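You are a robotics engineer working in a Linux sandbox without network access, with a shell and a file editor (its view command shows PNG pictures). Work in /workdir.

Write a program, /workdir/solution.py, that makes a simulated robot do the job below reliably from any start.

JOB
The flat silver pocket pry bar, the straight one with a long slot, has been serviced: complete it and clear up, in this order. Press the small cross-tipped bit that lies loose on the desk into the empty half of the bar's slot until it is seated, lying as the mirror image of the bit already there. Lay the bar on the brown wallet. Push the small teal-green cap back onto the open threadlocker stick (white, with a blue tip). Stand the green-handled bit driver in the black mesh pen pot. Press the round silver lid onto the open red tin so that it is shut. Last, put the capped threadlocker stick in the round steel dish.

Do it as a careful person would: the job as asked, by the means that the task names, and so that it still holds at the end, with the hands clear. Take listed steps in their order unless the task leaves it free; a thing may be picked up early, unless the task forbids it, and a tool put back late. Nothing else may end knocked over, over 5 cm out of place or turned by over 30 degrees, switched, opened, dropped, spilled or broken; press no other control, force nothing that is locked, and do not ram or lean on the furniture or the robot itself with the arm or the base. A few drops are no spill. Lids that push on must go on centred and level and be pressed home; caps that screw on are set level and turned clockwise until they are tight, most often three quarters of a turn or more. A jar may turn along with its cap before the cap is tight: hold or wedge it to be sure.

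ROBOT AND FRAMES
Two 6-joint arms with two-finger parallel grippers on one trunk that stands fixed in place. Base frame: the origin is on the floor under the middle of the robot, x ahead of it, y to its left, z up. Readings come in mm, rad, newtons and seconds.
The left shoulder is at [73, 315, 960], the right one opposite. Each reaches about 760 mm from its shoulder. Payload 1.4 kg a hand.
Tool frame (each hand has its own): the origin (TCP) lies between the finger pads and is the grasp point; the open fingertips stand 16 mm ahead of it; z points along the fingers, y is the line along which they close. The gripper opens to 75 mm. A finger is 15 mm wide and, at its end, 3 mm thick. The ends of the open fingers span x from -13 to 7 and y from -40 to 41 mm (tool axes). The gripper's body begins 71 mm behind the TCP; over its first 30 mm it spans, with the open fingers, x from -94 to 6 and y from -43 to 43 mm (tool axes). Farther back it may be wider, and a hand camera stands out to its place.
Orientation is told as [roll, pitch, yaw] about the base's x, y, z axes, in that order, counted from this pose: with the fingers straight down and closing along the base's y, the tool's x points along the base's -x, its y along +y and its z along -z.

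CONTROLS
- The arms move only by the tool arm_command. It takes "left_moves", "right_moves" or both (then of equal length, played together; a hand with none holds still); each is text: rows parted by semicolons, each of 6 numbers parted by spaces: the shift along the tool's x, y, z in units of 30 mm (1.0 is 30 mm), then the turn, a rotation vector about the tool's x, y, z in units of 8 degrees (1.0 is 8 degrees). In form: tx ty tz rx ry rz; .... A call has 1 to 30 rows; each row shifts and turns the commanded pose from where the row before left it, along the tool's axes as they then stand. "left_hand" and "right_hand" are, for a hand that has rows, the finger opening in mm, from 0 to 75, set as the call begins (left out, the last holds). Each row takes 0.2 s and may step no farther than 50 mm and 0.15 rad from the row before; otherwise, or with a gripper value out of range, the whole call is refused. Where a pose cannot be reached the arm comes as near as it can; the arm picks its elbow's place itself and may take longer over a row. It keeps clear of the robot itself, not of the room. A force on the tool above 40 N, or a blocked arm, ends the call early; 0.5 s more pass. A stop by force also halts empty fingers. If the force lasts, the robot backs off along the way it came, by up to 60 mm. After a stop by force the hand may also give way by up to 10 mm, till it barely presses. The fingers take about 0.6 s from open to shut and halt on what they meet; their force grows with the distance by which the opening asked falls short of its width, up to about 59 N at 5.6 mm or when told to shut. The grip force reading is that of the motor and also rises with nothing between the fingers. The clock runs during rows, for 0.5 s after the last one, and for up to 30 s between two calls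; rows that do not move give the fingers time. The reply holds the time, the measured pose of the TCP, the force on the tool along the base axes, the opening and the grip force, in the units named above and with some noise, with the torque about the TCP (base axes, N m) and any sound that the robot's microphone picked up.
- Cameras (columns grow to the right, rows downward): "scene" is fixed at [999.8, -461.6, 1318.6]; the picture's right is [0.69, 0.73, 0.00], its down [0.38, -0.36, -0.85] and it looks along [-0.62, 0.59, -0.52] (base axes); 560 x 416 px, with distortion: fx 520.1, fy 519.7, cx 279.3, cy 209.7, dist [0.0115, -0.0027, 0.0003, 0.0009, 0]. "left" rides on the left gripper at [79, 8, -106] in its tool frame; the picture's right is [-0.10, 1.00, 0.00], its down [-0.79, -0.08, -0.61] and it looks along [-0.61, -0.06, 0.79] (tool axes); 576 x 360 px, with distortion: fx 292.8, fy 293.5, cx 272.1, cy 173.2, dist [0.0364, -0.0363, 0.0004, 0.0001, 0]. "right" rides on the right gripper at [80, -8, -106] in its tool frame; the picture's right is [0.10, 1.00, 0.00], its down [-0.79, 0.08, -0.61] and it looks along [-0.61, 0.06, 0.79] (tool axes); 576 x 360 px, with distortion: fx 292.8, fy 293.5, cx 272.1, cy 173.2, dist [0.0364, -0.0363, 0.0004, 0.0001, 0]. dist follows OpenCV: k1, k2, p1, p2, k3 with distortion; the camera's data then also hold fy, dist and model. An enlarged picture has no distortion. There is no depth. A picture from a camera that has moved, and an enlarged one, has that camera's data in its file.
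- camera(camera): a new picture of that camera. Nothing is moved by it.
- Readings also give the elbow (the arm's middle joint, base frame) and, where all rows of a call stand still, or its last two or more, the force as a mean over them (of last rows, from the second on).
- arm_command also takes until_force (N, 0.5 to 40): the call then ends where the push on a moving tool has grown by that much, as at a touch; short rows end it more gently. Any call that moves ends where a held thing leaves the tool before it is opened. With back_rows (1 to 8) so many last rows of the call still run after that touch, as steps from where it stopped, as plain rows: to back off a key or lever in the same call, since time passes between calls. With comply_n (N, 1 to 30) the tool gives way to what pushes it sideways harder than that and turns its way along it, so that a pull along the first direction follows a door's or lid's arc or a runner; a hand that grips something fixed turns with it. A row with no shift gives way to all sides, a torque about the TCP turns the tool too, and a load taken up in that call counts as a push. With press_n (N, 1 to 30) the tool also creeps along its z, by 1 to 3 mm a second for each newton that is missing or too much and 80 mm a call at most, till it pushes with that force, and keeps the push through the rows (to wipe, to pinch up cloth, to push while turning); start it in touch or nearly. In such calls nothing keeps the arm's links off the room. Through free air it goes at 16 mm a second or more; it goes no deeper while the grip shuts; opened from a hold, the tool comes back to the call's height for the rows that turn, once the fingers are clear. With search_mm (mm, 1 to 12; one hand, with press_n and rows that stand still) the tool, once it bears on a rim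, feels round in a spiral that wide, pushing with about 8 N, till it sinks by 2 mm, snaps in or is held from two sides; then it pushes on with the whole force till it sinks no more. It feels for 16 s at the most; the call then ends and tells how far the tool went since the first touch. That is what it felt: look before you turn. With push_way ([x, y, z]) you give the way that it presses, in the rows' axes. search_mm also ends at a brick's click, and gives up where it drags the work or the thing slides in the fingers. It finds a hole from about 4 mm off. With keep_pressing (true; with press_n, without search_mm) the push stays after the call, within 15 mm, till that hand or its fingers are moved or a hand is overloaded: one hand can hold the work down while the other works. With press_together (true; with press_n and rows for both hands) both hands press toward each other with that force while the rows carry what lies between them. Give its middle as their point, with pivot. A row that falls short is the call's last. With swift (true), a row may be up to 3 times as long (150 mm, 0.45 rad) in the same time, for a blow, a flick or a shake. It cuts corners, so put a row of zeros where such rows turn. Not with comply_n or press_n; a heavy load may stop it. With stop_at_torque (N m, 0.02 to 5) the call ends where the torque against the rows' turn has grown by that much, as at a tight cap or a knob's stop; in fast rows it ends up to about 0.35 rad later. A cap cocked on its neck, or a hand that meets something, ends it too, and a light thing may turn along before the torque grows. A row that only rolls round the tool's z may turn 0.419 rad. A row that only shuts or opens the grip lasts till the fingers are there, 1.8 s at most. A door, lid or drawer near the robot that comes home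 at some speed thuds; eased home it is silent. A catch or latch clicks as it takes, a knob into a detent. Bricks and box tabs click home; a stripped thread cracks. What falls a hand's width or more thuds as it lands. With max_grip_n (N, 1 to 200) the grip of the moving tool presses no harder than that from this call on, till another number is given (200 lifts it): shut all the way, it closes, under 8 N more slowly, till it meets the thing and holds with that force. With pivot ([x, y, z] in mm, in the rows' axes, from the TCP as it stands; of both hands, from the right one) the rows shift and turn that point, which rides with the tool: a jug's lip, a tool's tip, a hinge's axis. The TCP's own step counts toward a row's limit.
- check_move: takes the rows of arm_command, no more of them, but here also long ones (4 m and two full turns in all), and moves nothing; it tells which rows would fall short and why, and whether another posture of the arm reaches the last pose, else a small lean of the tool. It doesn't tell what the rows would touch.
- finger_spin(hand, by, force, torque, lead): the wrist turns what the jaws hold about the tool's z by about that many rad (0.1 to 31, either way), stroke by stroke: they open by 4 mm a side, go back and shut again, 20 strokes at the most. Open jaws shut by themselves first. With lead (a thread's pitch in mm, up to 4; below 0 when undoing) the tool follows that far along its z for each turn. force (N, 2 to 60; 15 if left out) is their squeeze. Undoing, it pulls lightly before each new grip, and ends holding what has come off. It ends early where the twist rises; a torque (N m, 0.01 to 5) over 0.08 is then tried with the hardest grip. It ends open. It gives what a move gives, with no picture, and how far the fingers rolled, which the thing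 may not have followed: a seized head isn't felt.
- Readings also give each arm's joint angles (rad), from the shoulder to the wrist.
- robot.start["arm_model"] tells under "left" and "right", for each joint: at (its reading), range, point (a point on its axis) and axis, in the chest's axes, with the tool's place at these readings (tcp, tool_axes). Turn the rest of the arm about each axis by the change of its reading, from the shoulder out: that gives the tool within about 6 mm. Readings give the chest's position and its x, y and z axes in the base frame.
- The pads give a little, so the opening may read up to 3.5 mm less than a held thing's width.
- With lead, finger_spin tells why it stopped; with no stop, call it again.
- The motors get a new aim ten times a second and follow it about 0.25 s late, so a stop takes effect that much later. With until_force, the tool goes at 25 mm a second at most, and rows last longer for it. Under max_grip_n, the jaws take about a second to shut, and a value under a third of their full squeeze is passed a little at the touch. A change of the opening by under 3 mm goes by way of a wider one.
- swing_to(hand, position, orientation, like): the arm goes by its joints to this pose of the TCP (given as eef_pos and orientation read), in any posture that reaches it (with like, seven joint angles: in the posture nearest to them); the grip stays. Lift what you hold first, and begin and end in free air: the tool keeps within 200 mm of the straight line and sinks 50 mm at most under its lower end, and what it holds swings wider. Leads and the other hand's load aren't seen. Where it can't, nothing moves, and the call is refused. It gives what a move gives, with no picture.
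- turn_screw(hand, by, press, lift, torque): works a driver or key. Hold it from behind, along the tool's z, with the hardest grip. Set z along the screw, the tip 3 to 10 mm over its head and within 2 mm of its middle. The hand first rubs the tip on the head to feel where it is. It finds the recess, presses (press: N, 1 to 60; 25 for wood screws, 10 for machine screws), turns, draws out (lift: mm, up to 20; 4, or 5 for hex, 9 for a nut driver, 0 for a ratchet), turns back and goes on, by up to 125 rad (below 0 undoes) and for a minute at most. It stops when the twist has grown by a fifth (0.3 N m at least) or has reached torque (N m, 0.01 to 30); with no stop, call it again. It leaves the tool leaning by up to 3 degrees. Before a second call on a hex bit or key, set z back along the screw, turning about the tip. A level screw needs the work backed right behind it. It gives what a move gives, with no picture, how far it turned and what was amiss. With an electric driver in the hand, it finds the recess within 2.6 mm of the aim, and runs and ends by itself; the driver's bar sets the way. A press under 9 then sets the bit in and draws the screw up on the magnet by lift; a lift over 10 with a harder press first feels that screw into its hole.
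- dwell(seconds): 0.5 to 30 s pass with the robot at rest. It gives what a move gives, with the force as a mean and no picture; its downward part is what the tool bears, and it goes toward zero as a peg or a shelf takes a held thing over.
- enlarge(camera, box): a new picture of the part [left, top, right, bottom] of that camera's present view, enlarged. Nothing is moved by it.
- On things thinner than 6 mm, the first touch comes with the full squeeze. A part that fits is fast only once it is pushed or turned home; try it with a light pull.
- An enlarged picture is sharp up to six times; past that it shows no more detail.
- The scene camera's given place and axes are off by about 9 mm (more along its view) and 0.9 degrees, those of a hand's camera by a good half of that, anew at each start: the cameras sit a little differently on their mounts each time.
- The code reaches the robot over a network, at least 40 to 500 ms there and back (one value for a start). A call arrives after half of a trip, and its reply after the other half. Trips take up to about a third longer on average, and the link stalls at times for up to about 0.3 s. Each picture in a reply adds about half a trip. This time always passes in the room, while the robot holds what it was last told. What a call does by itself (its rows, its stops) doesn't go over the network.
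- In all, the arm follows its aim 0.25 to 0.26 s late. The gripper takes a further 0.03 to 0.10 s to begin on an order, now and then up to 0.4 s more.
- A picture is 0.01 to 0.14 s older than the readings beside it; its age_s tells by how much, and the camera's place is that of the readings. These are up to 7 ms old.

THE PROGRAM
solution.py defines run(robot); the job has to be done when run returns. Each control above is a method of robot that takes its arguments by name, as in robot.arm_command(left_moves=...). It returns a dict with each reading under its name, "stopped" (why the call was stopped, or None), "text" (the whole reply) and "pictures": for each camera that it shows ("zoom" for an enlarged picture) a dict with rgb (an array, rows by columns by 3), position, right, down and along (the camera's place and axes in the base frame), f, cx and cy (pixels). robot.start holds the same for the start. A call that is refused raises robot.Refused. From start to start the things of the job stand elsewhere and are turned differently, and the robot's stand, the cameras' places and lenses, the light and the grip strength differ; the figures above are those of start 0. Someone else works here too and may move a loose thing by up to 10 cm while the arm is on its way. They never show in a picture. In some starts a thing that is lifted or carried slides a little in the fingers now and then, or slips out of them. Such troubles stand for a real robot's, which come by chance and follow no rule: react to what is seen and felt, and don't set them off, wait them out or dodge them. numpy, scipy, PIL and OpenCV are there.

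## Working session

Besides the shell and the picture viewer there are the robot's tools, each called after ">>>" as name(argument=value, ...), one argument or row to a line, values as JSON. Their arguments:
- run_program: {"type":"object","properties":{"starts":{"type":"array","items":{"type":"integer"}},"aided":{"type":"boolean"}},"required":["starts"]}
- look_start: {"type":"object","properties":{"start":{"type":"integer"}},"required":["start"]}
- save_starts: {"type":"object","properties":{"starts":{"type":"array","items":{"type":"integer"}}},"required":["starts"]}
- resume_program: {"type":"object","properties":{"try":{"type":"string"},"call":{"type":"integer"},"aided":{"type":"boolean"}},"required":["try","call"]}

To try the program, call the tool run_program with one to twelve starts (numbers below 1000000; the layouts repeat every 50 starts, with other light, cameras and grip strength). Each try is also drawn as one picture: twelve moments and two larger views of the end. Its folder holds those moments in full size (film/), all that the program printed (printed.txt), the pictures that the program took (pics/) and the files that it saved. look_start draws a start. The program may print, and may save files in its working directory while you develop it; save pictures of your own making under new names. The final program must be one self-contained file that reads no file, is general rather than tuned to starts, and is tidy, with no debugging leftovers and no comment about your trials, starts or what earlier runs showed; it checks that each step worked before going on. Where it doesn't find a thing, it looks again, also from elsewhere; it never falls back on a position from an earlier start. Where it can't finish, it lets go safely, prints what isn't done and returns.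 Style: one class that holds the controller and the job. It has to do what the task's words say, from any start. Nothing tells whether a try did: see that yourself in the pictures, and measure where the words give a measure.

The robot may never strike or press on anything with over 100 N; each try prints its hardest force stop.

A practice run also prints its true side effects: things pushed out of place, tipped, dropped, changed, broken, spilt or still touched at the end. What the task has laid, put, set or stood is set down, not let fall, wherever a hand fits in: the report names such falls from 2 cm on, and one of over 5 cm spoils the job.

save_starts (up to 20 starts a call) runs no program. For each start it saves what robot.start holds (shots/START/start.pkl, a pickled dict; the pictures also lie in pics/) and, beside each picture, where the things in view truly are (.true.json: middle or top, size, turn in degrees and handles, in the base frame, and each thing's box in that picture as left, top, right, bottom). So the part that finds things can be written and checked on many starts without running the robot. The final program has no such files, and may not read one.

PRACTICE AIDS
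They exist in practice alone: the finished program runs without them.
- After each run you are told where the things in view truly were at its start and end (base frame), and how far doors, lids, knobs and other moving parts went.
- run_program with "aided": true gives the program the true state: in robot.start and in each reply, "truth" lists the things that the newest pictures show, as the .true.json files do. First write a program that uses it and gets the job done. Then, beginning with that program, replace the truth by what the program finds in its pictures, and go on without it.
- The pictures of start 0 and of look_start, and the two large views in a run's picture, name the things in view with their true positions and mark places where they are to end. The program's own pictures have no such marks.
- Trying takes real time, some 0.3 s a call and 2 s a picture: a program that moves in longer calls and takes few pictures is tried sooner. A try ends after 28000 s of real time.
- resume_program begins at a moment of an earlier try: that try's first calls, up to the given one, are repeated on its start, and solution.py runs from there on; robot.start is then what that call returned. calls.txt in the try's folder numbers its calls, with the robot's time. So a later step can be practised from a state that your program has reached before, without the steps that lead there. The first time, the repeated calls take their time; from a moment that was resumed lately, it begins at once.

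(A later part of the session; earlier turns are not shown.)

```bash
cd /workdir; cat dev/src/10_head.py dev/src/20_shapes.py dev/src/30_model.py
```

```text
"""Complete the serviced pry bar and clear the desk.

The arms are soft and their readings are off by some degrees, so the program keeps one
Kalman filter over the error of each arm, the mounts of the hand cameras and the poses of
all things. It is fed by fitting outlines of the things to the hand cameras' pictures.
Units are mm, rad and N; a pose is a 4 x 4 matrix.
"""
from contextlib import suppress
from functools import cache
from itertools import islice
from operator import itemgetter
from types import SimpleNamespace

import cv2
import numpy as np
from numpy.lib.stride_tricks import sliding_window_view
from scipy.spatial import ConvexHull
from scipy.spatial.transform import Rotation

DEG = np.pi / 180
DESK = 760.0
HIGH = DESK + 135
TRUNK_FRONT, TRUNK_TOP = 180.0, 885.0
HANDS = ("left", "right")
JOINTS = [0, 1, 3, 4, 5, 6]
X, Y, Z = np.eye(3)
AROUND = np.arange(0, 360, 15) * DEG
FIRST = itemgetter(0)

# The chart: a picture of the desk from straight above, in which things are searched for.
CELL, CORNER, CELLS = 2.0, np.array([130.0, -640.0]), (390, 640)
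PLACES = CORNER + CELL * np.stack(np.indices(CELLS[::-1])[::-1], -1)


# ---------------------------------------------------------------- geometry

def spin(vector):
    """Rotation matrices from rotation vectors."""
    vector = np.asarray(vector, float)
    return Rotation.from_rotvec(vector.reshape(-1, 3)).as_matrix().reshape(vector.shape + (3,))


def frame(place=(0, 0, 0), axes=np.eye(3)):
    place = np.asarray(place, float)
    pose = np.zeros(np.broadcast_shapes(place.shape[:-1], axes.shape[:-2]) + (4, 4))
    pose[..., :3, :3], pose[..., :3, 3], pose[..., 3, 3] = axes, place, 1
    return pose


def turned(axis, angle, point=(0, 0, 0)):
    """The turn about an axis through a point."""
    axes = spin(np.multiply.outer(angle, axis))
    return frame(point - axes @ np.asarray(point, float), axes)


def inverse(pose):
    return np.linalg.inv(pose)


def carry(pose, points):
    """Points given in a pose's frame, told in the frame of its parent."""
    return points @ np.swapaxes(pose[..., :3, :3], -1, -2) + pose[..., None, :3, 3]


def nudged(pose, change):
    """A pose shifted and turned about its own origin, along its parent's axes."""
    return frame(pose[..., :3, 3] + change[..., :3], spin(change[..., 3:]) @ pose[..., :3, :3])


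def change_from(old, new):
    """The inverse of nudged."""
    axes = new[..., :3, :3] @ np.swapaxes(old[..., :3, :3], -1, -2)
    turn = Rotation.from_matrix(axes.reshape(-1, 3, 3)).as_rotvec().reshape(axes.shape[:-1])
    return np.concatenate([new[..., :3, 3] - old[..., :3, 3], turn], -1)


def raised(pose, height):
    return frame(np.multiply.outer(height, Z)) @ pose


def pointing(yaw, tilt=0.0, lean=0.0):
    """Tool axes: fingers down, tilted about their closing line, leaned across it, yawed."""
    return turned(Z, yaw) @ turned(X, lean) @ turned(-Y, tilt) @ np.diag([-1.0, 1, -1, 1])


def heading(vector):
    return np.arctan2(vector[..., 1], vector[..., 0])


def wrap(angle):
    return (angle + np.pi) % (2 * np.pi) - np.pi


def norm(vector):
    return np.linalg.norm(vector, axis=-1)


def combinations(*ranges):
    return [grid.ravel() for grid in np.meshgrid(*ranges, indexing="ij")]


def ring(radius, z, x=0.0, y=0.0, sides=48):
    angle = np.linspace(0, 2 * np.pi, sides + 1)
    return np.c_[x + radius * np.cos(angle), y + radius * np.sin(angle), np.full(sides + 1, z)]


def lathe(*profile):
    """Rings about z, each given as (radius, z)."""
    return np.vstack([ring(radius, z) for radius, z in profile])


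def spindle(*profile, sides=24):
    """Rings about x, each given as (radius, x)."""
    return np.vstack([ring(radius, x, sides=sides)[:, [2, 0, 1]] for radius, x in profile])


def flat(z, *corners):
    return np.array([(x, y, z) for x, y in corners], float)


def both_sides(z, *corners):
    return flat(z, *corners), flat(z, *corners) * [1, -1, 1]


def block(xs, ys, zs):
    return np.transpose(combinations(xs, ys, zs)).astype(float)


def solid(points):
    """A convex body: its corners and its faces' planes."""
    planes = np.unique(ConvexHull(points).equations.round(4), axis=0)
    return SimpleNamespace(points=points, planes=planes)


def hidden_by(body, eye, points, margin):
    """Whether the body, grown by the margin, lies between the eye and each point."""
    at_eye = body.planes[:, :3] @ eye + body.planes[:, 3] - margin
    slope = (points - eye) @ body.planes[:, :3].T
    crossing = -at_eye / np.where(slope == 0, 1e-9, slope)
    enters = np.where(slope < 0, crossing, 0).max(1)
    leaves = np.where(slope >= 0, crossing, 1).min(1)
    return np.maximum(enters, 0) < np.minimum(leaves, 1)


def project(view, points):
    """Pixels of points given in the camera's frame."""
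    return view.f * points[..., :2] / np.maximum(points[..., 2:], 1.0) + view.centre


def pixel_motion(view, points, origin):
    """How the pixels of points move as their body is nudged about its origin."""
    x, y, z = points.T
    lens = np.zeros((len(points), 2, 3))
    lens[:, 0, 0] = lens[:, 1, 1] = view.f / z
    lens[:, 0, 2], lens[:, 1, 2] = -view.f * x / z ** 2, -view.f * y / z ** 2
    return np.concatenate([lens, np.cross((points - origin)[:, None], lens)], 2)


def sample(image, pixels):
    pixels = pixels.astype(np.float32)
    return cv2.remap(image, pixels[..., 0], pixels[..., 1], cv2.INTER_LINEAR,
                     borderMode=cv2.BORDER_REPLICATE)


def edge_field(image, floor=None):
    """Per pixel, the doubled angle of the gradient; edges well above the floor all count alike."""
    layers = cv2.split(cv2.GaussianBlur(image, (0, 0), 0.9))
    slopes = [(cv2.Sobel(layer, -1, 1, 0), cv2.Sobel(layer, -1, 0, 1)) for layer in layers]
    xx, xy, yy = (sum(slope[i] * slope[k] for slope in slopes) / len(layers) for i, k in ((0, 0), (0, 1), (1, 1)))
    strength = xx + yy + (floor or 3 * np.median(xx + yy) + 0.02)
    return cv2.merge([(xx - yy) / strength, 2 * xy / strength])


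def ramp(value, low, high):
    return np.clip((value - low) / (high - low), 0, 1)


def cues(tones):
    """Per pixel, how well it shows each colour, and how much lighter it is than what is around."""
    red, green, blue = cv2.split(cv2.GaussianBlur(tones, (0, 0), 0.8))
    warm, cold = red - green, blue - green
    maps = {"teal": ramp(-warm - 1.3 * abs(cold + 0.25), 0.7, 1.7), "blue": ramp(cold, 1.3, 2.6),
            "red": ramp(warm + 0.7 * cold, 1.0, 1.8), "light": (green - cv2.blur(green, (151, 151))) / 4}
    maps["brown"] = ramp(warm, 1.1, 1.6) * (1 - maps["red"])
    maps["busy"] = norm(edge_field(tones, 2.0))
    maps["green"] = ramp(-warm - 0.8 * cold, 0.4, 1.0) * (1 - maps["teal"])
    return maps


def stencil(cue, corners, yaw):
    """The kernel that answers 1 to a patch of this outline on the chart, or to its edge."""
    reach = int(norm(corners[:, :2]).max() / CELL) + 10
    pixels = cv2.convexHull(np.int32((carry(turned(Z, yaw), corners)[:, :2] / CELL + reach + 0.5) * 4))
    patch = cv2.fillConvexPoly(np.zeros((8 * reach + 4,) * 2, np.float32), pixels, 1)
    patch = cv2.resize(patch, None, fx=0.25, fy=0.25, interpolation=cv2.INTER_AREA)
    if cue == "edge":
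        field = edge_field(patch, 8)
        return field / norm(field).sum()
    near, far, weight = (3, 8, 4) if cue == "busy" else (2, 6, 1)
    around = np.subtract(*(cv2.dilate(patch, np.ones((3, 3)), iterations=count) for count in (far, near)))
    return patch / patch.sum() - weight * around / around.sum()


def correlate(image, kernel):
    return cv2.matchTemplate(np.pad(image, len(kernel) // 2), kernel, cv2.TM_CCORR)


def doubled(normals):
    return np.c_[normals[:, 0] ** 2 - normals[:, 1] ** 2, 2 * normals[:, 0] * normals[:, 1]]


# ---------------------------------------------------------------- the things

def shape(solids, lines=(), near=(), far=(), grain=0.5, silhouette=True, hollow=False, radius=0, focus=None, sure=0.9):
    """Convex bodies and the lines that show on them; of some rings only one half shows.

    The grain is how true to life they are (mm); a fit of more merit than sure is no mishap.
    """
    points = np.vstack(solids)
    return SimpleNamespace(
        solids=[solid(s) for s in solids], grain=grain, silhouette=silhouette, hollow=hollow, sure=sure,
        lines=[(line, half) for group, half in ((lines, 0), (near, 1), (far, -1)) for line in group],
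        points=points, focus=points if focus is None else focus, radius=radius, top=points[:, 2].max(),
        middle=(points.min(0) + points.max(0)) / 2, half=np.ptp(points, axis=0) / 2)


def finger(side, width):
    """One finger in three pieces, its end first, in the tool's frame."""
    def section(z, back, thickness):
        return block([back, 7.0], side * (width / 2 + np.array([0, thickness])), [z])
    sections = [section(16, -4.2, 2.7), section(-4, -22, 6.0), section(-14, -31, 7.7),
                section(-71, -94, 26)]
    return [np.vstack(pair) for pair in zip(sections, sections[1:])]


def hand_points(width):
    """Points all over the fingers, the gripper's body, the camera and the wrist."""
    edges = [np.linspace(piece[:4], piece[4:], count).reshape(-1, 3)
             for side in (-1, 1) for piece, count in zip(finger(side, width), (4, 2, 5))]
    return np.vstack([*edges, HOUSING])


def hull_points(form):
    """A few points that span a thing."""
    if form.radius:
        return np.vstack([ring(form.radius, z, sides=10) for z in np.linspace(0, form.top, 3)])
    return form.middle + form.half * block(np.linspace(-1, 1, 9), [-1, 1], [-1, 1])


PALM = block([-94, 8], [-50, 50], [-101, -68])
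HOUSING = np.vstack([block([-94, -60, -26, 8], [-48, -24, 0, 24, 48], [-71, -101]),
                     *(block([x], [-26, 0, 26], [z]) for x, z in ((60, -118), (97, -91), (113, -112), (78, -140))),
                     *(ring(42, z, -44, sides=8) for z in (-140, -180, -220, -260))])
FINGERTIP = np.array([1.4, 0, 16.0])

# Each thing as it rests on the desk, with its origin under its middle. The bar's x points to
# its prying end; that of the bit and the driver points to the tip.
SHAPES = {
    "bar": shape(
        [np.vstack([block([-78, 63], [-9, 9], [0, 7]), block([78], [-9, 9], [0, 0.8]),
                    block([-78, 47.5], [-9, 9], [9.5])])],
        [ring(4.1, 9.8, 48.8, sides=16), ring(4.1, 9.8, -36.5, 0.9, sides=16),
         ring(4.1, 9.8, -61.3, sides=16), ring(4, 9.5, -52.9, sides=6),
         *both_sides(7.2, (53, 8.8), (62.7, 8.8), (62.7, 0)),
         *both_sides(9.5, (-30.9, 0), (-30.9, 2.2), (-24, 2.2), (-24, 4), (-21.7, 6.3), (34.3, 6.3),
                     (36.6, 4), (36.6, 2.2), (43.3, 2.2), (43.3, 0)),
         *both_sides(9.5, (-48, 8.8), (-77.7, 8.8), (-77.7, 2.5), (-67.4, 2.5), (-67.4, 0)),
         flat(9.5, (-48, 8.8), (47, 8.8)), flat(9.5, (47, -8.8), (-30.5, -8.8), (-40.3, -3))],
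        silhouette=False, focus=block([-32, 54], [-9, 9], [9.5]), sure=1.1),
    "bit": shape(
        [spindle((3.67, -12.5), (3.67, -1.3), sides=6) + 3.18 * Z,
         spindle((3.0, -1.3), (3.0, 6), (0.5, 12.5)) + 3.18 * Z],
        both_sides(6.36, (-12.5, 0), (-12.5, 1.83), (-1.3, 1.83), (-1.3, 0)), grain=0.25, sure=1.1),
    "wallet": shape(
        [np.vstack([block([-54.5, 54.5], [-42, 42], [2, 16]), block([-51, 51], [-46, 46], [2, 16]),
                    block([-51, 51], [-42, 42], [0, 18])])], grain=1),
    "cap": shape([lathe((10, 0), (10, 23), (9, 24))], near=[ring(9, 24)], grain=0.4, radius=10),
    "stick": shape([lathe((7.4, 62.8), (7.4, 67.3), (6.7, 68)), lathe((8.6, 55.6), (8.6, 62.8)),
                    lathe((10, 0), (10, 55.6))], grain=0.4, radius=10),
    "capped stick": shape([lathe((10, 55.6), (10, 78.6), (9, 79.6)), lathe((10, 0), (10, 55.6))],
                          near=[ring(9, 79.6)], grain=0.4, radius=10),
    "driver": shape([piece + 11.3 * Z for piece in (
        spindle((6.9, -61), (11.2, -57.6), (12.85, -52.7), (12.85, -14.7), (9.35, -2.1), sides=6),
        spindle((9.2, -2.1), (9.2, 14), sides=6), spindle((8, 3.2), (11.4, 14), (8.9, 17.2), sides=6),
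        spindle((3.1, 14), (3.1, 45)), spindle((2.5, 36.6), (5, 40.7), (5, 59.7)))]),
    "pot": shape([lathe((39, 0), (40, 97))], near=[ring(38, 98), ring(40, 93)], far=[ring(38, 94)],
                 grain=1, hollow=True, radius=40),
    "tin": shape([lathe((37, 0), (37, 57))], [ring(36.6, 57.3)], [ring(35.9, 49.7), ring(35.9, 9.1)],
                 [ring(26.9, 52.2)], grain=0.4, silhouette=False, hollow=True, radius=37),
    "lid": shape([lathe((34, 6.8), (34, 7))], far=[ring(27.95, 7)], grain=0.4, radius=34),
    "dish": shape([lathe((62, 0), (74, 42))], [ring(73.8, 41.5)], far=[ring(62, 13.5)],
                  grain=1, silhouette=False, hollow=True, radius=74),
}

# How things may come to rest after a fall. A fallen one lies with its foot toward x.
FALLEN = {name: "fallen " + name for name in ("cap", "stick", "capped stick")}
TOPPLED = {lying: frame([SHAPES[name].top / 2, 0, 10]) @ turned(Y, -np.pi / 2) for name, lying in FALLEN.items()}
SHAPES |= {lying: shape([carry(TOPPLED[lying], body.points) for body in SHAPES[name].solids])
           for name, lying in FALLEN.items()}
SHAPES["upturned cap"] = SHAPES["cap"]
SHAPES["upturned bar"] = shape(
    [np.vstack([block([-78, 78], [-9, 9], [11.5]), block([-78, 63], [-9, 9], [3])])],
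    [*(ring(1.5, 11.5, x, y, sides=8) for x, y in ((45, -5.5), (45, 5.7), (-25.4, -5.7), (-19.7, 6))),
     *both_sides(11.5, (78, 0), (78, 8.2), (62, 8.4)), *both_sides(11.5, (25, 8.8), (-8, 8.8)),
     *both_sides(11.5, (26.5, 0), (26.5, 3.4), (-9.2, 3.4), (-9.2, 0)),
     *both_sides(11.5, (-62, 8.8), (-74, 8.8), (-77.5, 5.5), (-76, 2), (-66.8, 2), (-66.8, 0)),
     flat(11.5, (-29.4, 8.6), (-40, 2.1), (-44, 2.8), (-46, 5.8))],
    silhouette=False, focus=block([-47, 54], [-9, 9], [11.5]), sure=1.25)
THING = {name: name.removeprefix("fallen ").removeprefix("upturned ") for name in SHAPES}

# What gives each thing away on the chart: a cue within, or an edge along, a level outline.
BAR, BIT = block([-78, 76], [-9, 9], [8]), flat(3.5, (-12.5, -3.6), (-12.5, 3.6), (7, 3), (12, 0), (7, -3))
WALLET, HANDLE = block([-54, 54], [-45, 45], [16]), block([-58, 5], [-11, 11], [13])
MARKS = {
    "cap": [("teal", ring(10, 13))],
    "stick": [("blue", ring(7.4, 66)), ("blue", ring(6, 66)), ("light", ring(9, 30))],
    "wallet": [("brown", WALLET), ("edge", WALLET)],
    "tin": [("red", ring(38, 22)), ("edge", ring(36.5, 56)), ("edge", ring(28, 52.5))],
    "lid": [("edge", ring(34, 6)), ("edge", ring(27.7, 7)), ("light", ring(34, 6))],
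    "dish": [("edge", ring(74, 42)), ("edge", ring(74, 42)), ("light", ring(62, 14))],
    "pot": [("edge", ring(39, 96)), ("edge", ring(39, 96)), ("edge", ring(39, 2))],
    "driver": [("green", HANDLE), ("edge", HANDLE), ("edge", block([15, 61], [-4, 4], [11]))],
    "bar": [("edge", BAR), ("light", BAR), ("busy", BAR * [1.03, 1.3, 1])],
    "bit": [("edge", BIT), ("light", BIT), ("busy", BIT * [1.1, 1.2, 1]), ("busy", BIT * [1.1, 1.2, 1])],
< truncated lines 325-355 >
...sts 1."""
    return SimpleNamespace(**locals())


GRIPS = {
    "bit": grip_of([(-6.9, 0, 3.2, 0)], 7.3, 18, 25, 3, 0, 30, range(-10, 31, 5), range(-6, 7, 3), ease=12),
    "bar": grip_of([(0, 0, 4.5, 0), (-15, 0, 4.5, 0.5), (15, 0, 4.5, 0.5)], 18, 36, 45, 3, 1.5, 30,
                   range(-10, 51, 5), range(-9, 10, 3)),
    "cap": grip_of([(0, 0, 14, 0), (0, 0, 18, 0.7), (0, 0, 22, 2)], 20, 38, 45, 8, 4, 40, range(0, 58, 3)),
    "stick": grip_of([(0, 0, 42, 0)], 20, 38, 45, 8, 4, 30, range(0, 71, 5)),
    "driver": grip_of([(-45, 0, 11.5, 0), (-35, 0, 11.5, 0.4), (-22, 0, 11.5, 1.0)], 24.5, 46, 55, 8, 3, 115,
                      range(-30, 61, 10), range(-30, 31, 15)),
    "lid": grip_of([(0, 0, 6.6, 0)], 68, 75, 30, 3.5, 2, 30, range(-10, 31, 5)),
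    "capped stick": grip_of([(0, 0, 46, 0), (0, 0, 68, 0.6)], 20, 38, 45, 8, 4, 65, range(0, 71, 5)),
}
GRIPS |= {FALLEN[name]: grip_of([(x, 0, 10, 0)], 20, 38, 45, 7, 2, 35, range(-35, 51, 5), (-8, 0, 8))
          for name, x in (("cap", -4), ("stick", -12), ("capped stick", -28))}
GRIPS |= {"upturned " + name: GRIPS[name] for name in ("bar", "cap")}

# Where to press on a thing that does not snap home at once.
PRESS_SPOTS = {"bit": [(-6, 0, 6.4), (-4, 0, 6.4), (-8, 0, 6.4), (2, 0, 6.4)], "cap": [(0, 0, 24)] * 2}
SNAPPING = ("bit", "cap", "lid")


# ---------------------------------------------------------------- the robot

# The state of the filter. For each arm: offsets and gravity flex of the joints, the pose of
# its foot and of its camera, and a small error that belongs to the present posture alone. Then
# come the poses of the scene camera and of each thing, and the "glance": the error of a single
# fit to a single picture.
OFFSET, FLEX, FOOT, MOUNT, LOCAL = (slice(k, k + 6) for k in range(0, 30, 6))
ARM_SPREAD = np.r_[np.array([0.5, 0.6, 0.7, 4.0, 1.3, 2.2]) * DEG,
                   np.array([0, 0.025, 0.04, 0.12, 0.2, 0]) * DEG,
                   1.5, 1.5, 1.5, 0.2 * DEG, 0.4 * DEG, 0,
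                   5, 5, 5, np.full(3, 0.5 * DEG),
                   np.full(3, 0.7), np.full(3, 0.16 * DEG)]
USUAL_FLEX = np.array([0, 0.06, 0.07, 0.26, 0.7, 0]) * DEG
USUAL_TILT = np.array([0, -1.1, 0]) * DEG
USUAL_POSTURE = np.array([0, 0.468, 1.63, 1.045, 1.57, 0])
SCENE_SPREAD = np.r_[np.full(3, 10.0), np.full(3, 0.9 * DEG)]
TAKEN = np.r_[1.5, 0.5, 1.0, 1.5 * DEG, 3 * DEG, 1.5 * DEG]
SLID = np.r_[1.0, 0.2, 1.0, 0.5 * DEG, 2 * DEG, 0.5 * DEG]
PLACED = np.r_[2, 2, 2, np.full(3, 4 * DEG)]
SHIFTED = np.r_[4, 4, 0, 0, 0, 4 * DEG]
LYING = np.r_[7, 7, 0.1, 0.2 * DEG, 0.2 * DEG, 5 * DEG]
LOST = np.r_[100, 100, LYING[2:]]

# The joints: their play, how far a command has to lead them to break loose and to keep them
# going, how much one jog scatters, and their stiffness in N mm per rad.
PLAY = np.array([0.155, 0.05, 0.01, 0.02, 0.07, 0.08]) * DEG
STICKING = np.array([0.4, 1.0, 0.8, 0.55, 0.5, 0.6]) * DEG + PLAY
SLIDING = np.array([0.15, 0.6, 0.45, 0.35, 0.3, 0.25]) * DEG + PLAY
JUMP = np.array([0.1, 0.16, 0.16, 0.13, 0.13, 0.2]) * DEG
STIFFNESS = np.array([80, 80, 80, 10, 10, 10]) * 1000.0
STRETCHED = 42 * DEG
LASTING_LEAD, BRIEF_LEAD = 90.0, 200.0
ROW_UNITS = np.r_[np.full(3, 30.0), np.full(3, 8 * DEG)]


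class Setback(Exception):
    """A step that did not go as planned."""


class Job:
    def __init__(self, robot):
        self.robot = robot
        self.readings = dict(robot.start)
        self.arm = {hand: self.read_arm(hand) for hand in HANDS}
        self.part = {hand: slice(30 * k, 30 * k + 30) for k, hand in enumerate(HANDS)}
        self.part |= {name: slice(60 + 6 * k, 66 + 6 * k) for k, name in enumerate(["scene", *SHAPES, "glance"])}
        self.state = np.zeros(self.part["glance"].stop)
        self.cover = np.diag(np.r_[ARM_SPREAD, ARM_SPREAD, SCENE_SPREAD, self.state[66:]] ** 2)
        self.scene = self.camera_pose(self.readings["pictures"]["scene"])
        self.lens = {camera: self.lens_of(picture) for camera, picture in self.readings["pictures"].items()}
        self.anchor = {}
        self.holder = {}
        self.last_seen = {}
        self.taken_at = {}
        self.mishaps = []
        self.snapped = False

    # ------------------------------------------------------------ kinematics

    def read_arm(self, hand):
        """What the start tells of an arm, and what the program has to remember of it."""
        model, chest = self.readings["arm_model"][hand], np.array(self.readings["chest position"])
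        axes = np.array(model["axis"])[JOINTS]
        tool_axes = Rotation.from_matrix(np.transpose(model["tool_axes"])).as_matrix()
        arm = SimpleNamespace(at=np.array(model["at"])[JOINTS], axes=axes / norm(axes)[:, None],
                              limits=np.array(model["range"])[JOINTS],
                              points=np.array(model["point"])[JOINTS] + chest,
                              tool=frame(model["tcp"] + chest, tool_axes))
        arm.mount = inverse(arm.tool) @ self.camera_pose(self.readings["pictures"][hand])
        arm.aim, arm.seen_from, arm.side = arm.tool, arm.at, np.sign(arm.points[0, 1])
        arm.opening, arm.parked = 75.0, False
        arm.jog, arm.bias = np.tile(STICKING + SLIDING, (2, 1)) / 2, np.zeros(6)
        arm.motors, arm.lag = arm.at, np.zeros(6)
        return arm

    @staticmethod
    def camera_pose(picture):
        axes = np.transpose([picture["right"], picture["down"], picture["along"]])
        return frame(picture["position"], Rotation.from_matrix(axes).as_matrix())

    @staticmethod
    def lens_of(picture):
        return SimpleNamespace(f=picture["f"], centre=np.array([picture["cx"], picture["cy"]]),
                               size=np.array(picture["rgb"].shape[1::-1]))

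    def links(self, hand, joints):
        """How each link has moved since the start, at these joint angles."""
        arm, moved = self.arm[hand], [np.eye(4)]
        for k in range(6):
            moved.append(moved[-1] @ turned(arm.axes[k], joints[..., k] - arm.at[k], arm.points[k]))
        return moved[1:]

    def forward(self, hand, joints):
        return self.links(hand, joints)[-1] @ self.arm[hand].tool

    def jacobian(self, hand, joints, spot=(0, 0, 0)):
        """The change of pose, at a spot on the tool, per radian of each joint."""
        arm, links = self.arm[hand], np.stack(self.links(hand, joints), -3)
        axes = (links[..., :3, :3] @ arm.axes[..., None])[..., 0]
        levers = carry(links[..., 5, :, :] @ arm.tool, np.array([spot])) - carry(links, arm.points[:, None])[..., 0, :]
        return np.swapaxes(np.concatenate([np.cross(axes, levers), axes], -1), -1, -2)

    def solve(self, hand, poses, slack=0.0):
        """Joint angles for tool poses, and the room left to the nearest limit (< 0: none).

        The arm stays short of its full stretch by the slack.
        """
        arm = self.arm[hand]
        foot, pitch_axis, swing_axis, roll_axis = arm.points[0], *arm.axes[[1, 4, 5]]
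        wrist = arm.points[5] + roll_axis * ((arm.points[4] - arm.points[5]) @ roll_axis)
        ahead = np.cross(pitch_axis, Z)
        shoulder, elbow, pitch, end = ((p - foot) @ ahead + 1j * p[2] for p in (*arm.points[1:4], wrist))
        upper, fore, last = elbow - shoulder, pitch - elbow, end - pitch

        moved = poses @ inverse(arm.tool)
        goal = moved[..., :3, :3] @ wrist + moved[..., :3, 3]
        azimuth = heading(goal - foot)
        along = poses[..., :3, 2]
        down = along[..., 0] * np.cos(azimuth) + along[..., 1] * np.sin(azimuth) + 1j * along[..., 2]
        down = down / np.maximum(abs(down), 1e-9)
        span = norm((goal - foot)[..., :2]) + 1j * goal[..., 2] - abs(last) * down - shoulder
        spare = abs(upper) + abs(fore) - abs(span) - slack
        span = span * (1 + np.minimum(spare, 0) / abs(span))
        cosine = (abs(span) ** 2 + abs(upper) ** 2 - abs(fore) ** 2) / (2 * abs(span) * abs(upper))
        new_upper = abs(upper) * np.exp(1j * (np.angle(span) + np.arccos(np.clip(cosine, -1, 1))))
        first, second, third = (np.angle(old / new) for old, new in (
            (upper, new_upper), (fore, span - new_upper), (last, down + 1e-12)))
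        swing = azimuth - heading(ahead)
        rest = inverse(turned(Z, swing) @ turned(pitch_axis, third))[..., :3, :3] @ moved[..., :3, :3]
        rolled, swung = rest @ roll_axis, swing_axis @ rest
        joints = arm.at + np.stack([
            swing * arm.axes[0, 2], first, second - first, third - second,
            np.arctan2(np.cross(roll_axis, rolled) @ swing_axis, rolled @ roll_axis),
            np.arctan2(np.cross(swung, swing_axis) @ roll_axis, swung @ swing_axis)], -1)
        middle, half = arm.limits.mean(1), np.diff(arm.limits)[:, 0] / 2
        joints = middle + wrap(joints - middle)
        room = (half - abs(joints - middle) - [0, 0, 0.15, 0, 0.15, 0]).min(-1)
        return joints, np.minimum(room, (spare + 4) / 150)

    def gravity_torques(self, hand, joints):
        """Roughly what each joint bears, in N m."""
        arm, links = self.arm[hand], self.links(hand, joints)
        spots = [(link @ np.r_[point, 1])[..., :3] for link, point in zip(links, arm.points)]
        palm = (links[5] @ arm.tool @ [-44, 0, -90, 1])[..., :3]
        masses = [(1.4, (spots[1] + spots[2]) / 2), (1.0, (spots[2] + spots[3]) / 2),
                  (0.45, spots[4]), (0.4, spots[5]), (0.9, palm)]
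        return np.stack([sum(np.cross(spot - spots[k], -0.0098 * kg * Z) for kg, spot in masses[max(k - 1, 0):])
                         [..., None, :] @ (links[k][..., :3, :3] @ arm.axes[k])[..., None]
                         for k in range(6)], -1)[..., 0, 0, :]

    # ------------------------------------------------------------ the filter

    def read_pose(self, hand):
        axes = Rotation.from_euler("xyz", self.readings[hand + "_orientation"]).as_matrix()
        return frame(self.readings[hand + "_eef_pos"], axes) @ pointing(0.0)

    def joints(self, hand):
        """The joint angles behind the play of the gears."""
        return self.arm[hand].motors + self.arm[hand].lag

    def width(self, hand):
        """The opening of the fingers; free ones are where they were sent."""
        reading, asked = self.readings[hand + "_width"], self.arm[hand].opening
        return asked if abs(reading - asked) < 0.8 else reading

    def bent(self, hand, joints, error, turns=0.0):
        """The tool's pose on a tilted foot, with joints that are offset and give to their load."""
        flex = (USUAL_FLEX + error[..., FLEX]) * self.gravity_torques(hand, joints)
        foot = self.arm[hand].points[0]
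        tilt = frame(foot, spin(USUAL_TILT + error[..., FOOT][..., 3:])) @ frame(-foot)
        return tilt @ self.forward(hand, joints + error[..., OFFSET] + flex + turns)

    def trim(self, hand, error):
        """The shift by which the arm is trimmed so that, in its usual posture, the tool's place reads true."""
        miss = self.forward(hand, USUAL_POSTURE) - self.bent(hand, USUAL_POSTURE, error)
        return miss[..., :3, 3] + error[..., FOOT][..., :3]

    def tool(self, hand, joints=None, state=None):
        """Where the tool truly is when the joints read so."""
        joints = self.joints(hand) if joints is None else joints
        error = (self.state if state is None else state)[..., self.part[hand]]
        slopes = self.jacobian(hand, joints) * np.repeat([1, 200], 3)[:, None]
        back = np.swapaxes(slopes, -1, -2)
        turns = np.linalg.solve(back @ slopes + 100 * np.eye(6), back[..., :3]) @ self.trim(hand, error)[..., None]
        return nudged(self.bent(hand, joints, error, turns[..., 0]), error[..., LOCAL])

    def joints_for(self, hand, poses, rounds=4):
        """The readings at which the tool truly has these poses, and the room left."""
        wanted = poses @ inverse(self.tool(hand)) @ self.read_pose(hand)
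        slack = 4 + 0.6 * norm(self.trim(hand, self.state[self.part[hand]]))
        for _ in range(rounds):
            joints = self.solve(hand, wanted, slack)[0]
            wanted = nudged(poses, change_from(self.tool(hand, joints), self.forward(hand, joints)))
        return self.solve(hand, wanted, slack)

    def eye(self, view, state=None):
        state = self.state if state is None else state
        if view.camera == "scene":
            return nudged(self.scene, state[..., self.part["scene"]])
        mount = nudged(self.arm[view.hand].mount, state[..., self.part[view.hand]][..., MOUNT])
        return self.tool(view.hand, view.joints, state) @ mount

    def in_parent(self, name, state=None):
        """A thing's pose in the base frame or, while it is held, in the tool's frame."""
        return nudged(self.anchor[name], (self.state if state is None else state)[..., self.part[name]])

    def pose(self, name, state=None, view=None):
        if name == "fingers":
            return self.tool(view.hand, view.joints, state)
        hand = self.holder.get(name)
        if hand is None:
            return self.in_parent(name, state)
        joints = view.joints if view and view.hand == hand else None
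        return self.tool(hand, joints, state) @ self.in_parent(name, state)

    def linearise(self, pose_of, state):
        """A pose that depends on the state, and how it changes with it."""
        step = 1e-5
        poses = pose_of(state + step * np.eye(len(state) + 1, len(state), -1))
        return poses[0], change_from(poses[0], poses[1:]).T / step

    def belief(self):
        return SimpleNamespace(state=self.state.copy(), cover=self.cover.copy(), anchor=dict(self.anchor))

    def accept(self, belief):
        self.state, self.cover, self.anchor = belief.state.copy(), belief.cover.copy(), dict(belief.anchor)

    def believe(self, name, pose, spread=LYING):
        """Start afresh with a thing at this pose in its parent's frame."""
        self.anchor[name] = pose
        self.reset(name, np.diag(np.square(spread)))

    def reset(self, name, cover):
        part = self.part[name]
        self.state[part], self.cover[part], self.cover[:, part] = 0, 0, 0
        self.cover[part, part] = cover

    def doubt(self, name, spread):
        self.cover[self.part[name], self.part[name]] += np.diag(np.square(spread))

    def forget(self, name):
        if name in self.anchor:
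            self.last_seen[THING[name]] = self.pose(name)[:3, 3]
        self.anchor.pop(name, None)
        self.holder.pop(name, None)

    def visit(self, hand, joints):
        """The error of the last posture fades with the way that the joints have gone."""
        way = norm(joints - self.arm[hand].seen_from)
        keep = np.exp(-way / 0.5) * (1.0 if way < 0.001 else 0.97)
        local = np.arange(len(self.state))[self.part[hand]][LOCAL]
        self.state[local] *= keep
        self.cover[local] *= keep
        self.cover[:, local] *= keep
        self.cover[local, local] += (1 - keep ** 2) * ARM_SPREAD[LOCAL] ** 2
        self.arm[hand].seen_from = joints
```

```bash
cd /workdir; sed -n 108,146p dev/src/20_shapes.py | head -5; echo ......; grep -n "^MARKS" dev/src/20_shapes.py; awk '/^    "bit": \[\("edge", BIT/,/^GRIPS = /' dev/src/20_shapes.py; cat dev/src/40_see.py dev/src/45_find.py
```

```text
    "lid": [("edge", ring(34, 6)), ("edge", ring(27.7, 7)), ("light", ring(34, 6))],
    "dish": [("edge", ring(74, 42)), ("edge", ring(74, 42)), ("light", ring(62, 14))],
    "pot": [("edge", ring(39, 96)), ("edge", ring(39, 96)), ("edge", ring(39, 2))],
    "driver": [("green", HANDLE), ("edge", HANDLE), ("edge", block([15, 61], [-4, 4], [11]))],
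    "bar": [("edge", BAR), ("light", BAR), ("busy", BAR * [1.03, 1.3, 1])],
......
103:MARKS = {
    "bit": [("edge", BIT), ("light", BIT), ("busy", BIT * [1.1, 1.2, 1]), ("busy", BIT * [1.1, 1.2, 1])],
}
LATER_MARKS = {
    "capped stick": [("teal", ring(10, 70)), ("teal", ring(9, 70)), ("light", ring(9, 30))],
    "fallen stick": [(cue, block(xs, [-half, half], [12])) for cue, xs, half in (
        ("blue", [-34, -27], 7), ("light", [-26, 34], 10), ("edge", [-34, 34], 10))],
    "fallen capped stick": [(cue, block(xs, [-10, 10], [12])) for cue, xs in (
        ("teal", [-40, -16]), ("light", [-16, 40]), ("edge", [-40, 40]))],
}
TURNS = {"wallet": (180, 15), "driver": (360, 10), "bar": (180, 5), "bit": (180, 15),
         "fallen stick": (360, 10), "fallen capped stick": (360, 10)}
LANDMARKS = {"cap": 2.5, "stick": 2.5, "wallet": 5, "tin": 5}
HOMES = {"bit": "bar", "bar": "wallet", "upturned bar": "wallet", "cap": "stick", "driver": "pot", "lid": "tin",
         "capped stick": "dish"}
MATES = {"bit": "bar", "cap": "stick", "stick": "cap"}
WALLS = {"pot": 3, "dish": 12}
SEAT = frame([21.8, 0, 2.7], spin(np.pi * Z))


# Postures from which each hand's camera sees its side of the desk.
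SURVEY = {
    "left": [(0.33, 0.22, 1.57, 1.37, 1.57, -0.35), (0.31, 0.15, 1.65, 1.24, 1.51, 0.44),
             (0.74, -0.18, 1.27, 1.45, 1.46, 1.36), (0.16, 0.29, 1.03, 1.27, 1.22, 1.51)],
    "right": [(0.09, 0.51, 1.16, 1.45, 1.25, 0.63), (0.61, 0.34, 1.21, 1.45, 1.89, -0.08),
              (0.08, 0.12, 1.36, 1.44, 1.49, -1.02), (0.27, 0.41, 0.71, 1.20, 1.50, -1.60)],
}


def grip_of(spots, width, opening, force, depth, floor, rise, tilts, leans=(0,), ease=40):
    """How a thing is held. Each spot is (x, y, z, cost); depth counts from the fingertips,
    which stay this far above its floor; rise is the height from which it comes down at its home;
    a tilt of ease degrees costs 1."""
    return SimpleNamespace(**locals())


GRIPS = {
    # ------------------------------------------------------------ fitting outlines

    def as_view(self, hand, camera, picture):
        """A picture without distortion, with the posture of the working hand at the time."""
        view, image = self.lens_of(picture), picture["rgb"]
        if "dist" in picture:
            lens, plain = (np.array([[view.f, 0, picture["cx"]], [0, fy, picture["cy"]], [0, 0, 1]])
                           for fy in (picture["fy"], view.f))
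            maps = cv2.initUndistortRectifyMap(lens, np.array(picture["dist"], float), None, plain,
                                               image.shape[1::-1], cv2.CV_32FC1)
            image = cv2.remap(image, *maps, cv2.INTER_CUBIC, borderMode=cv2.BORDER_REPLICATE)
        view.hand, view.camera, view.width, view.joints = hand, camera, self.width(hand), self.joints(hand)
        if camera == hand:
            tool = self.camera_pose(picture) @ inverse(self.arm[hand].mount)
            view.joints = self.solve(hand, tool)[0] + self.arm[hand].lag
        view.rgb, view.tones, view.fields = image, np.sqrt(image.astype(np.float32) + 4), {}
        view.cues, free = cues(view.tones), np.pad(np.ones(view.size[::-1] - 2, np.uint8), 1)
        load = [carry(self.in_parent(name), SHAPES[name].points) for name in self.held(hand)]
        for part in [PALM, *finger(-1, view.width), *finger(1, view.width), *load]:
            pixels = project(view, carry(inverse(self.eye(view)) @ self.tool(hand, view.joints), part))
            cv2.fillConvexPoly(free, cv2.convexHull(np.int32(pixels)), 0)
        view.free = ramp(cv2.distanceTransform(free, cv2.DIST_L2, 3), 6, 12)
        return view

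    def shape_of(self, name, view):
        if name == "fingers":
            return shape([finger(side, view.width)[0] for side in (-1, 1)])
        return SHAPES[name]

    def blockers(self, name, view, state, lifted):
        """The bodies that may stand in front of a thing, each with its pose and a margin."""
        tool = self.tool(view.hand, view.joints, state)
        parts = [part for side in (-1, 1) for part in finger(side, view.width)[name == "fingers":]]
        bodies = [(solid(part), tool, 0.1 if name in self.holder else 1.0) for part in parts + [PALM]]
        for other in set(self.anchor) - {name, HOMES.get(name) if lifted else None}:
            bodies += [(body, self.pose(other, state, view), 1.0) for body in SHAPES[other].solids]
        return bodies

    def outline(self, name, view, state, pose=None):
        """Points on the edges of a thing that the view should show, and the edges' directions."""
        form, eye = self.shape_of(name, view), self.eye(view, state)
        pose = self.pose(name, state, view) if pose is None else pose
        seen = inverse(eye) @ pose
        lines = list(form.lines)
        for body in form.solids if form.silhouette else ():
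            hull = cv2.convexHull(project(view, carry(seen, body.points)).astype(np.float32),
                                  returnPoints=False)[:, 0]
            lines.append((body.points[np.r_[hull, hull[0]]], 0))
        ways = [np.r_[0, np.cumsum(norm(np.diff(project(view, carry(seen, line)), axis=0)))]
                for line, _ in lines]
        spacing = np.clip(sum(way[-1] for way in ways) / 220, 2.0, 9.0)
        points, directions = [], []
        for (line, half), way in zip(lines, ways):
            marks = np.arange(spacing / 2, way[-1], spacing)
            spots = np.transpose([np.interp(marks, way, values) for values in line.T])
            facing = half * np.sum(spots[:, :2] * (inverse(seen)[:2, 3] - spots[:, :2]), 1) >= 0
            points.append(spots[facing])
            directions.append(np.diff(line, axis=0)[np.searchsorted(way, marks[facing]) - 1])
        points, directions = np.vstack(points), np.vstack(directions)
        pixels = project(view, carry(seen, points))
        shown = np.all((pixels > 4) & (pixels < view.size - 5), 1) & (carry(seen, points)[:, 2] > 30)
        bodies = [(body, pose, -0.3) for body in form.solids if not form.hollow]
        for body, where, margin in bodies + self.blockers(name, view, state, pose[2, 3] > DESK + 1):
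            back = inverse(where)
            shown[shown] = ~hidden_by(body, (back @ eye)[:3, 3], carry(back @ pose, points[shown]), margin)
        return points[shown], directions[shown] / norm(directions[shown])[:, None], shown.mean()

    @staticmethod
    def traced(view, seen, points, directions):
        """Pixels and normals of an outline."""
        pixels = project(view, carry(seen, points))
        along = project(view, carry(seen, points + 0.05 * directions)) - pixels
        return pixels, along[:, ::-1] * [-1, 1] / np.maximum(norm(along), 1e-9)[:, None]

    @staticmethod
    def slide_outline(view, pixels, normals, motions, reach, shrink):
        """Shift an outline, and turn and stretch it by its likely motions, onto the edges."""
        if shrink not in view.fields:
            small = cv2.resize(view.tones, None, fx=1 / shrink, fy=1 / shrink, interpolation=cv2.INTER_AREA)
            view.fields[shrink] = edge_field(small)
        reach, pad = int(np.ceil(reach / shrink)), int(np.ceil(reach / shrink)) + 1
        field = np.pad(view.fields[shrink].transpose(2, 0, 1), ((0, 0), (pad, pad), (pad, pad)))
        windows = sliding_window_view(field, (2 * reach + 1,) * 2, (1, 2))
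        bends, sizes, _ = np.linalg.svd((motions - motions.mean(0)).reshape(-1, 6), full_matrices=False)
        bends = (bends * sizes).T[:2].reshape(2, -1, 2)
        counts = np.minimum(1.3 * norm(bends).max(1) / shrink, [14, 4]).astype(int)
        wanted, best = doubled(normals).T.astype(np.float32).ravel() / len(pixels), (-np.inf, pixels)
        for amounts in zip(*combinations(*(np.arange(-n, n + 1) * 2.5 / (n + 0.5) for n in counts))):
            bent = pixels + np.tensordot(amounts, bends, 1)
            column, row = np.clip(np.round((bent + 0.5) / shrink + 0.5), 0, np.array(windows.shape[2:0:-1]) - 1).T
            scores = wanted @ windows[:, row.astype(int), column.astype(int)].reshape(len(wanted), -1)
            score = scores.max() - 0.003 * np.dot(amounts, amounts)
            if score > best[0]:
                best = score, bent + shrink * (np.array(divmod(scores.argmax(), 2 * reach + 1))[::-1] - reach)
        return best

    @staticmethod
    def nearest_edges(view, pixels, normals, reach):
        """How far along its normal the edge lies from each pixel, and how clear it is (0 to 1)."""
        offsets = np.arange(-10, 10.01, 0.25)
        across = pixels[:, None] + offsets[:, None] * normals[:, None]
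        along = normals[:, None, ::-1] * [-1, 1] * min(view.f / 500, 2.0)
        profile = sum(sample(view.tones, across + k * along) for k in range(-2, 3)) / 5
        profile = cv2.GaussianBlur(profile, (15, 1), 2.5)
        slope = norm(np.gradient(profile, axis=1)) * 4
        peaks = (slope >= np.roll(slope, 1, 1)) & (slope > np.roll(slope, -1, 1))
        clear = slope ** 2 / (slope ** 2 + (2 * np.median(slope) + 0.03) ** 2)
        best = (peaks * np.sqrt(slope) * clear * np.exp(-0.5 * (offsets / reach) ** 2)).argmax(1)
        return offsets[best], clear[np.arange(len(best)), best]

    def seen_pose(self, name, view, state):
        """A thing's pose in the camera's frame, and how it changes with the state."""
        return self.linearise(lambda states: nudged(
            inverse(self.eye(view, states)) @ self.pose(name, states, view), states[:, self.part["glance"]]), state)

    def glance(self, name, view):
        """Make room in the filter for the error of one more fit, which is largest in depth."""
        self.visit(view.hand, view.joints)
        ray, grain = (inverse(self.eye(view)) @ self.pose(name, None, view))[:3, 3], self.shape_of(name, view).grain
        cover = np.diag(np.r_[np.full(3, 0.5 * grain), np.full(3, 0.7 * DEG)] ** 2)
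        cover[:3, :3] += np.outer(ray, ray) * 0.012 ** 2
        self.reset("glance", cover)

    def weigh(self, state, slopes, rows, misses, weights):
        """The filter's answer to misses in a picture, which were measured at this state."""
        facts, spread = rows.T @ (weights[:, None] * rows), slopes @ self.cover @ slopes.T
        gain = self.cover @ slopes.T @ np.linalg.inv(np.eye(6) + facts @ spread)
        step = gain @ (rows.T @ (weights * misses) + facts @ slopes @ (state - self.state))
        cover, moved = self.cover - gain @ facts @ slopes @ self.cover, slopes @ step
        return SimpleNamespace(state=self.state + step, cover=(cover + cover.T) / 2, anchor=dict(self.anchor),
                               surprise=moved @ np.linalg.solve(spread, moved))

    def pin(self, name, view, point, pixel, error):
        """Fit one point of a thing to a pixel, which may be off by this error (mm)."""
        self.glance(name, view)
        state = self.state
        for _ in range(3):
            seen, slopes = self.seen_pose(name, view, state)
            spot = carry(seen, point)
            fit = self.weigh(state, slopes, pixel_motion(view, spot, seen[:3, 3])[0], pixel - project(view, spot)[0],
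                             np.full(2, (spot[0, 2] / view.f / error) ** 2))
            state = fit.state
        return fit

    def match(self, name, view, reach=1.5):
        """Fit a thing's outline to a view, within reach (mm) of where it may be.

        Gives the filter's state as this would leave it, how well the outline lies on edges,
        and the surprise at the result; None if too little of the thing is in view.
        """
        self.glance(name, view)
        state = self.state
        seen, slopes = self.seen_pose(name, view, state)
        points, directions, share = self.outline(name, view, state)
        if len(points) < 12 or share < 0.12:
            return None
        depth = carry(seen, points)[:, 2].mean()
        pixels, normals = self.traced(view, seen, points, directions)
        motions = pixel_motion(view, carry(seen, points), seen[:3, 3]) @ np.linalg.cholesky(
            slopes @ self.cover @ slopes.T)
        reach = min(reach * view.f / depth + 2.5 * norm(motions.mean(0)).max(), 30 * view.f / depth)
        shrink = max(round(self.shape_of(name, view).grain * view.f / depth), int(reach / 45) + 1)
        score, goal = self.slide_outline(view, pixels, normals, motions, reach, shrink)
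        for search in (0, 0, 3.5, 2.5, 2.0, 1.5):
            if search in (3.5, 2.0):
                points, directions, share = self.outline(name, view, state)
                if len(points) < 12:
                    return None
            pixels, normals = self.traced(view, seen, points, directions)
            rows = pixel_motion(view, carry(seen, points), seen[:3, 3])
            trust = 24 / max(len(points), 24) / (0.4 ** 2 + (0.12 * view.f / depth) ** 2)
            if search:
                misses, clear = self.nearest_edges(view, pixels, normals, search)
                rows, left = np.einsum("nk,nkj->nj", normals, rows), misses
                for _ in range(3):
                    fit = self.weigh(state, slopes, rows, misses, trust * clear / (1 + (2 * left / search) ** 2) ** 2)
                    left = misses - rows @ slopes @ (fit.state - state)
            else:
                fit = self.weigh(state, slopes, rows.reshape(-1, 6), (goal - pixels).ravel(),
                                 np.full(goal.size, trust / 4))
            state = fit.state
            seen, slopes = self.seen_pose(name, view, state)
        fit.score, fit.share, fit.expected = score, share, name in self.holder or reach * depth / view.f < 4
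        fit.quality = np.mean(clear * (abs(left) < 0.7 + 0.1 * view.f / depth))
        return fit

    # ------------------------------------------------------------ searching

    def chart(self, views, cue, height):
        """One cue of all these views, laid out on the level plane at this height over the desk."""
        total, weights = 0, 0.2
        for view in views:
            back = inverse(self.eye(view))
            plane = np.c_[back[:3, :2] * CELL, carry(back, np.r_[CORNER, DESK + height])[0]]
            warp = np.vstack([view.f * plane[:2] + np.outer(view.centre, plane[2]), plane[2]])

            def laid(image):
                return cv2.warpPerspective(image, warp, CELLS, flags=cv2.INTER_LINEAR | cv2.WARP_INVERSE_MAP)

            layer = edge_field(laid(view.tones[..., 1]), 1.5) if cue == "edge" else laid(view.cues[cue])
            depth = np.add.outer(np.float32(plane[2, 1] * np.arange(CELLS[1]) + plane[2, 2]),
                                 np.float32(plane[2, 0] * np.arange(CELLS[0])))
            weight = laid(view.free) * ramp(depth, 800, 350) * (depth > 0)
            total, weights = total + weight * np.array(cv2.split(layer)), weights + weight
        return (total / weights) ** (2 if cue == "busy" else 1)

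    def sightings(self, name, views):
        """Poses at which a thing may rest on the desk, each with its score, the likeliest first."""
        marks = (MARKS | LATER_MARKS)[name]
        charts = [self.chart(views, cue, corners[0, 2]) for cue, corners in marks]
        yaws = np.arange(0, *TURNS.get(name, [1])) * DEG
        scores = np.zeros((len(yaws), *CELLS[::-1]), np.float32)
        for score, yaw in zip(scores, yaws):
            for chart, (cue, corners) in zip(charts, marks):
                answer = sum(map(correlate, chart, cv2.split(stencil(cue, corners, yaw))))
                score += np.minimum(answer, 0.8) / len(charts)
        reach = np.minimum(*(norm(PLACES - arm.points[0, :2]) for arm in self.arm.values()))
        best = scores.max(0) * (reach < 830)
        while best.max() > 0.2:
            cell = np.unravel_index(best.argmax(), best.shape)
            pose = frame([*PLACES[cell], DESK], spin(yaws[scores[:, *cell].argmax()] * Z))
            if self.clearance(pose[None], np.zeros((1, 3)), [name, "desk"])[0] > 6:
                yield best[cell], pose
            best[norm(PLACES - PLACES[cell]) < SHAPES[name].half[0] + 8] = 0

    def calibrate(self, views):
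        """Learn the arms' errors from how the coloured things shift from view to view.

        One kind of landmark may be mistaken, so each in turn is left to the last.
        """
        marks = []
        for name in LANDMARKS:
            for view in views:
                score, pose = next(self.sightings(name, [view]), (0, None))
                if score > 0.35 and self.outline(name, view, self.state, pose)[2] > 0.5:
                    point = MARKS[name][0][1][0] * Z
                    pixel = project(view, carry(inverse(self.eye(view)) @ pose, point))[0]
                    marks.append((score, name, view, pose, point, pixel))
        start, best = self.belief(), (-1, None)
        for last in LANDMARKS:
            self.accept(start)
            support = 0
            for _, name, view, pose, point, pixel in sorted(marks, key=lambda mark: (mark[1] == last, -mark[0])):
                if name not in self.anchor:
                    self.believe(name, pose, LOST)
                fit = self.pin(name, view, point, pixel, LANDMARKS[name])
                if fit.surprise < 14:
                    self.accept(fit)
                    support += 14 - fit.surprise
            best = max(best, (support, self.belief()), key=FIRST)
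        self.accept(best[1])
        self.anchor.clear()
```

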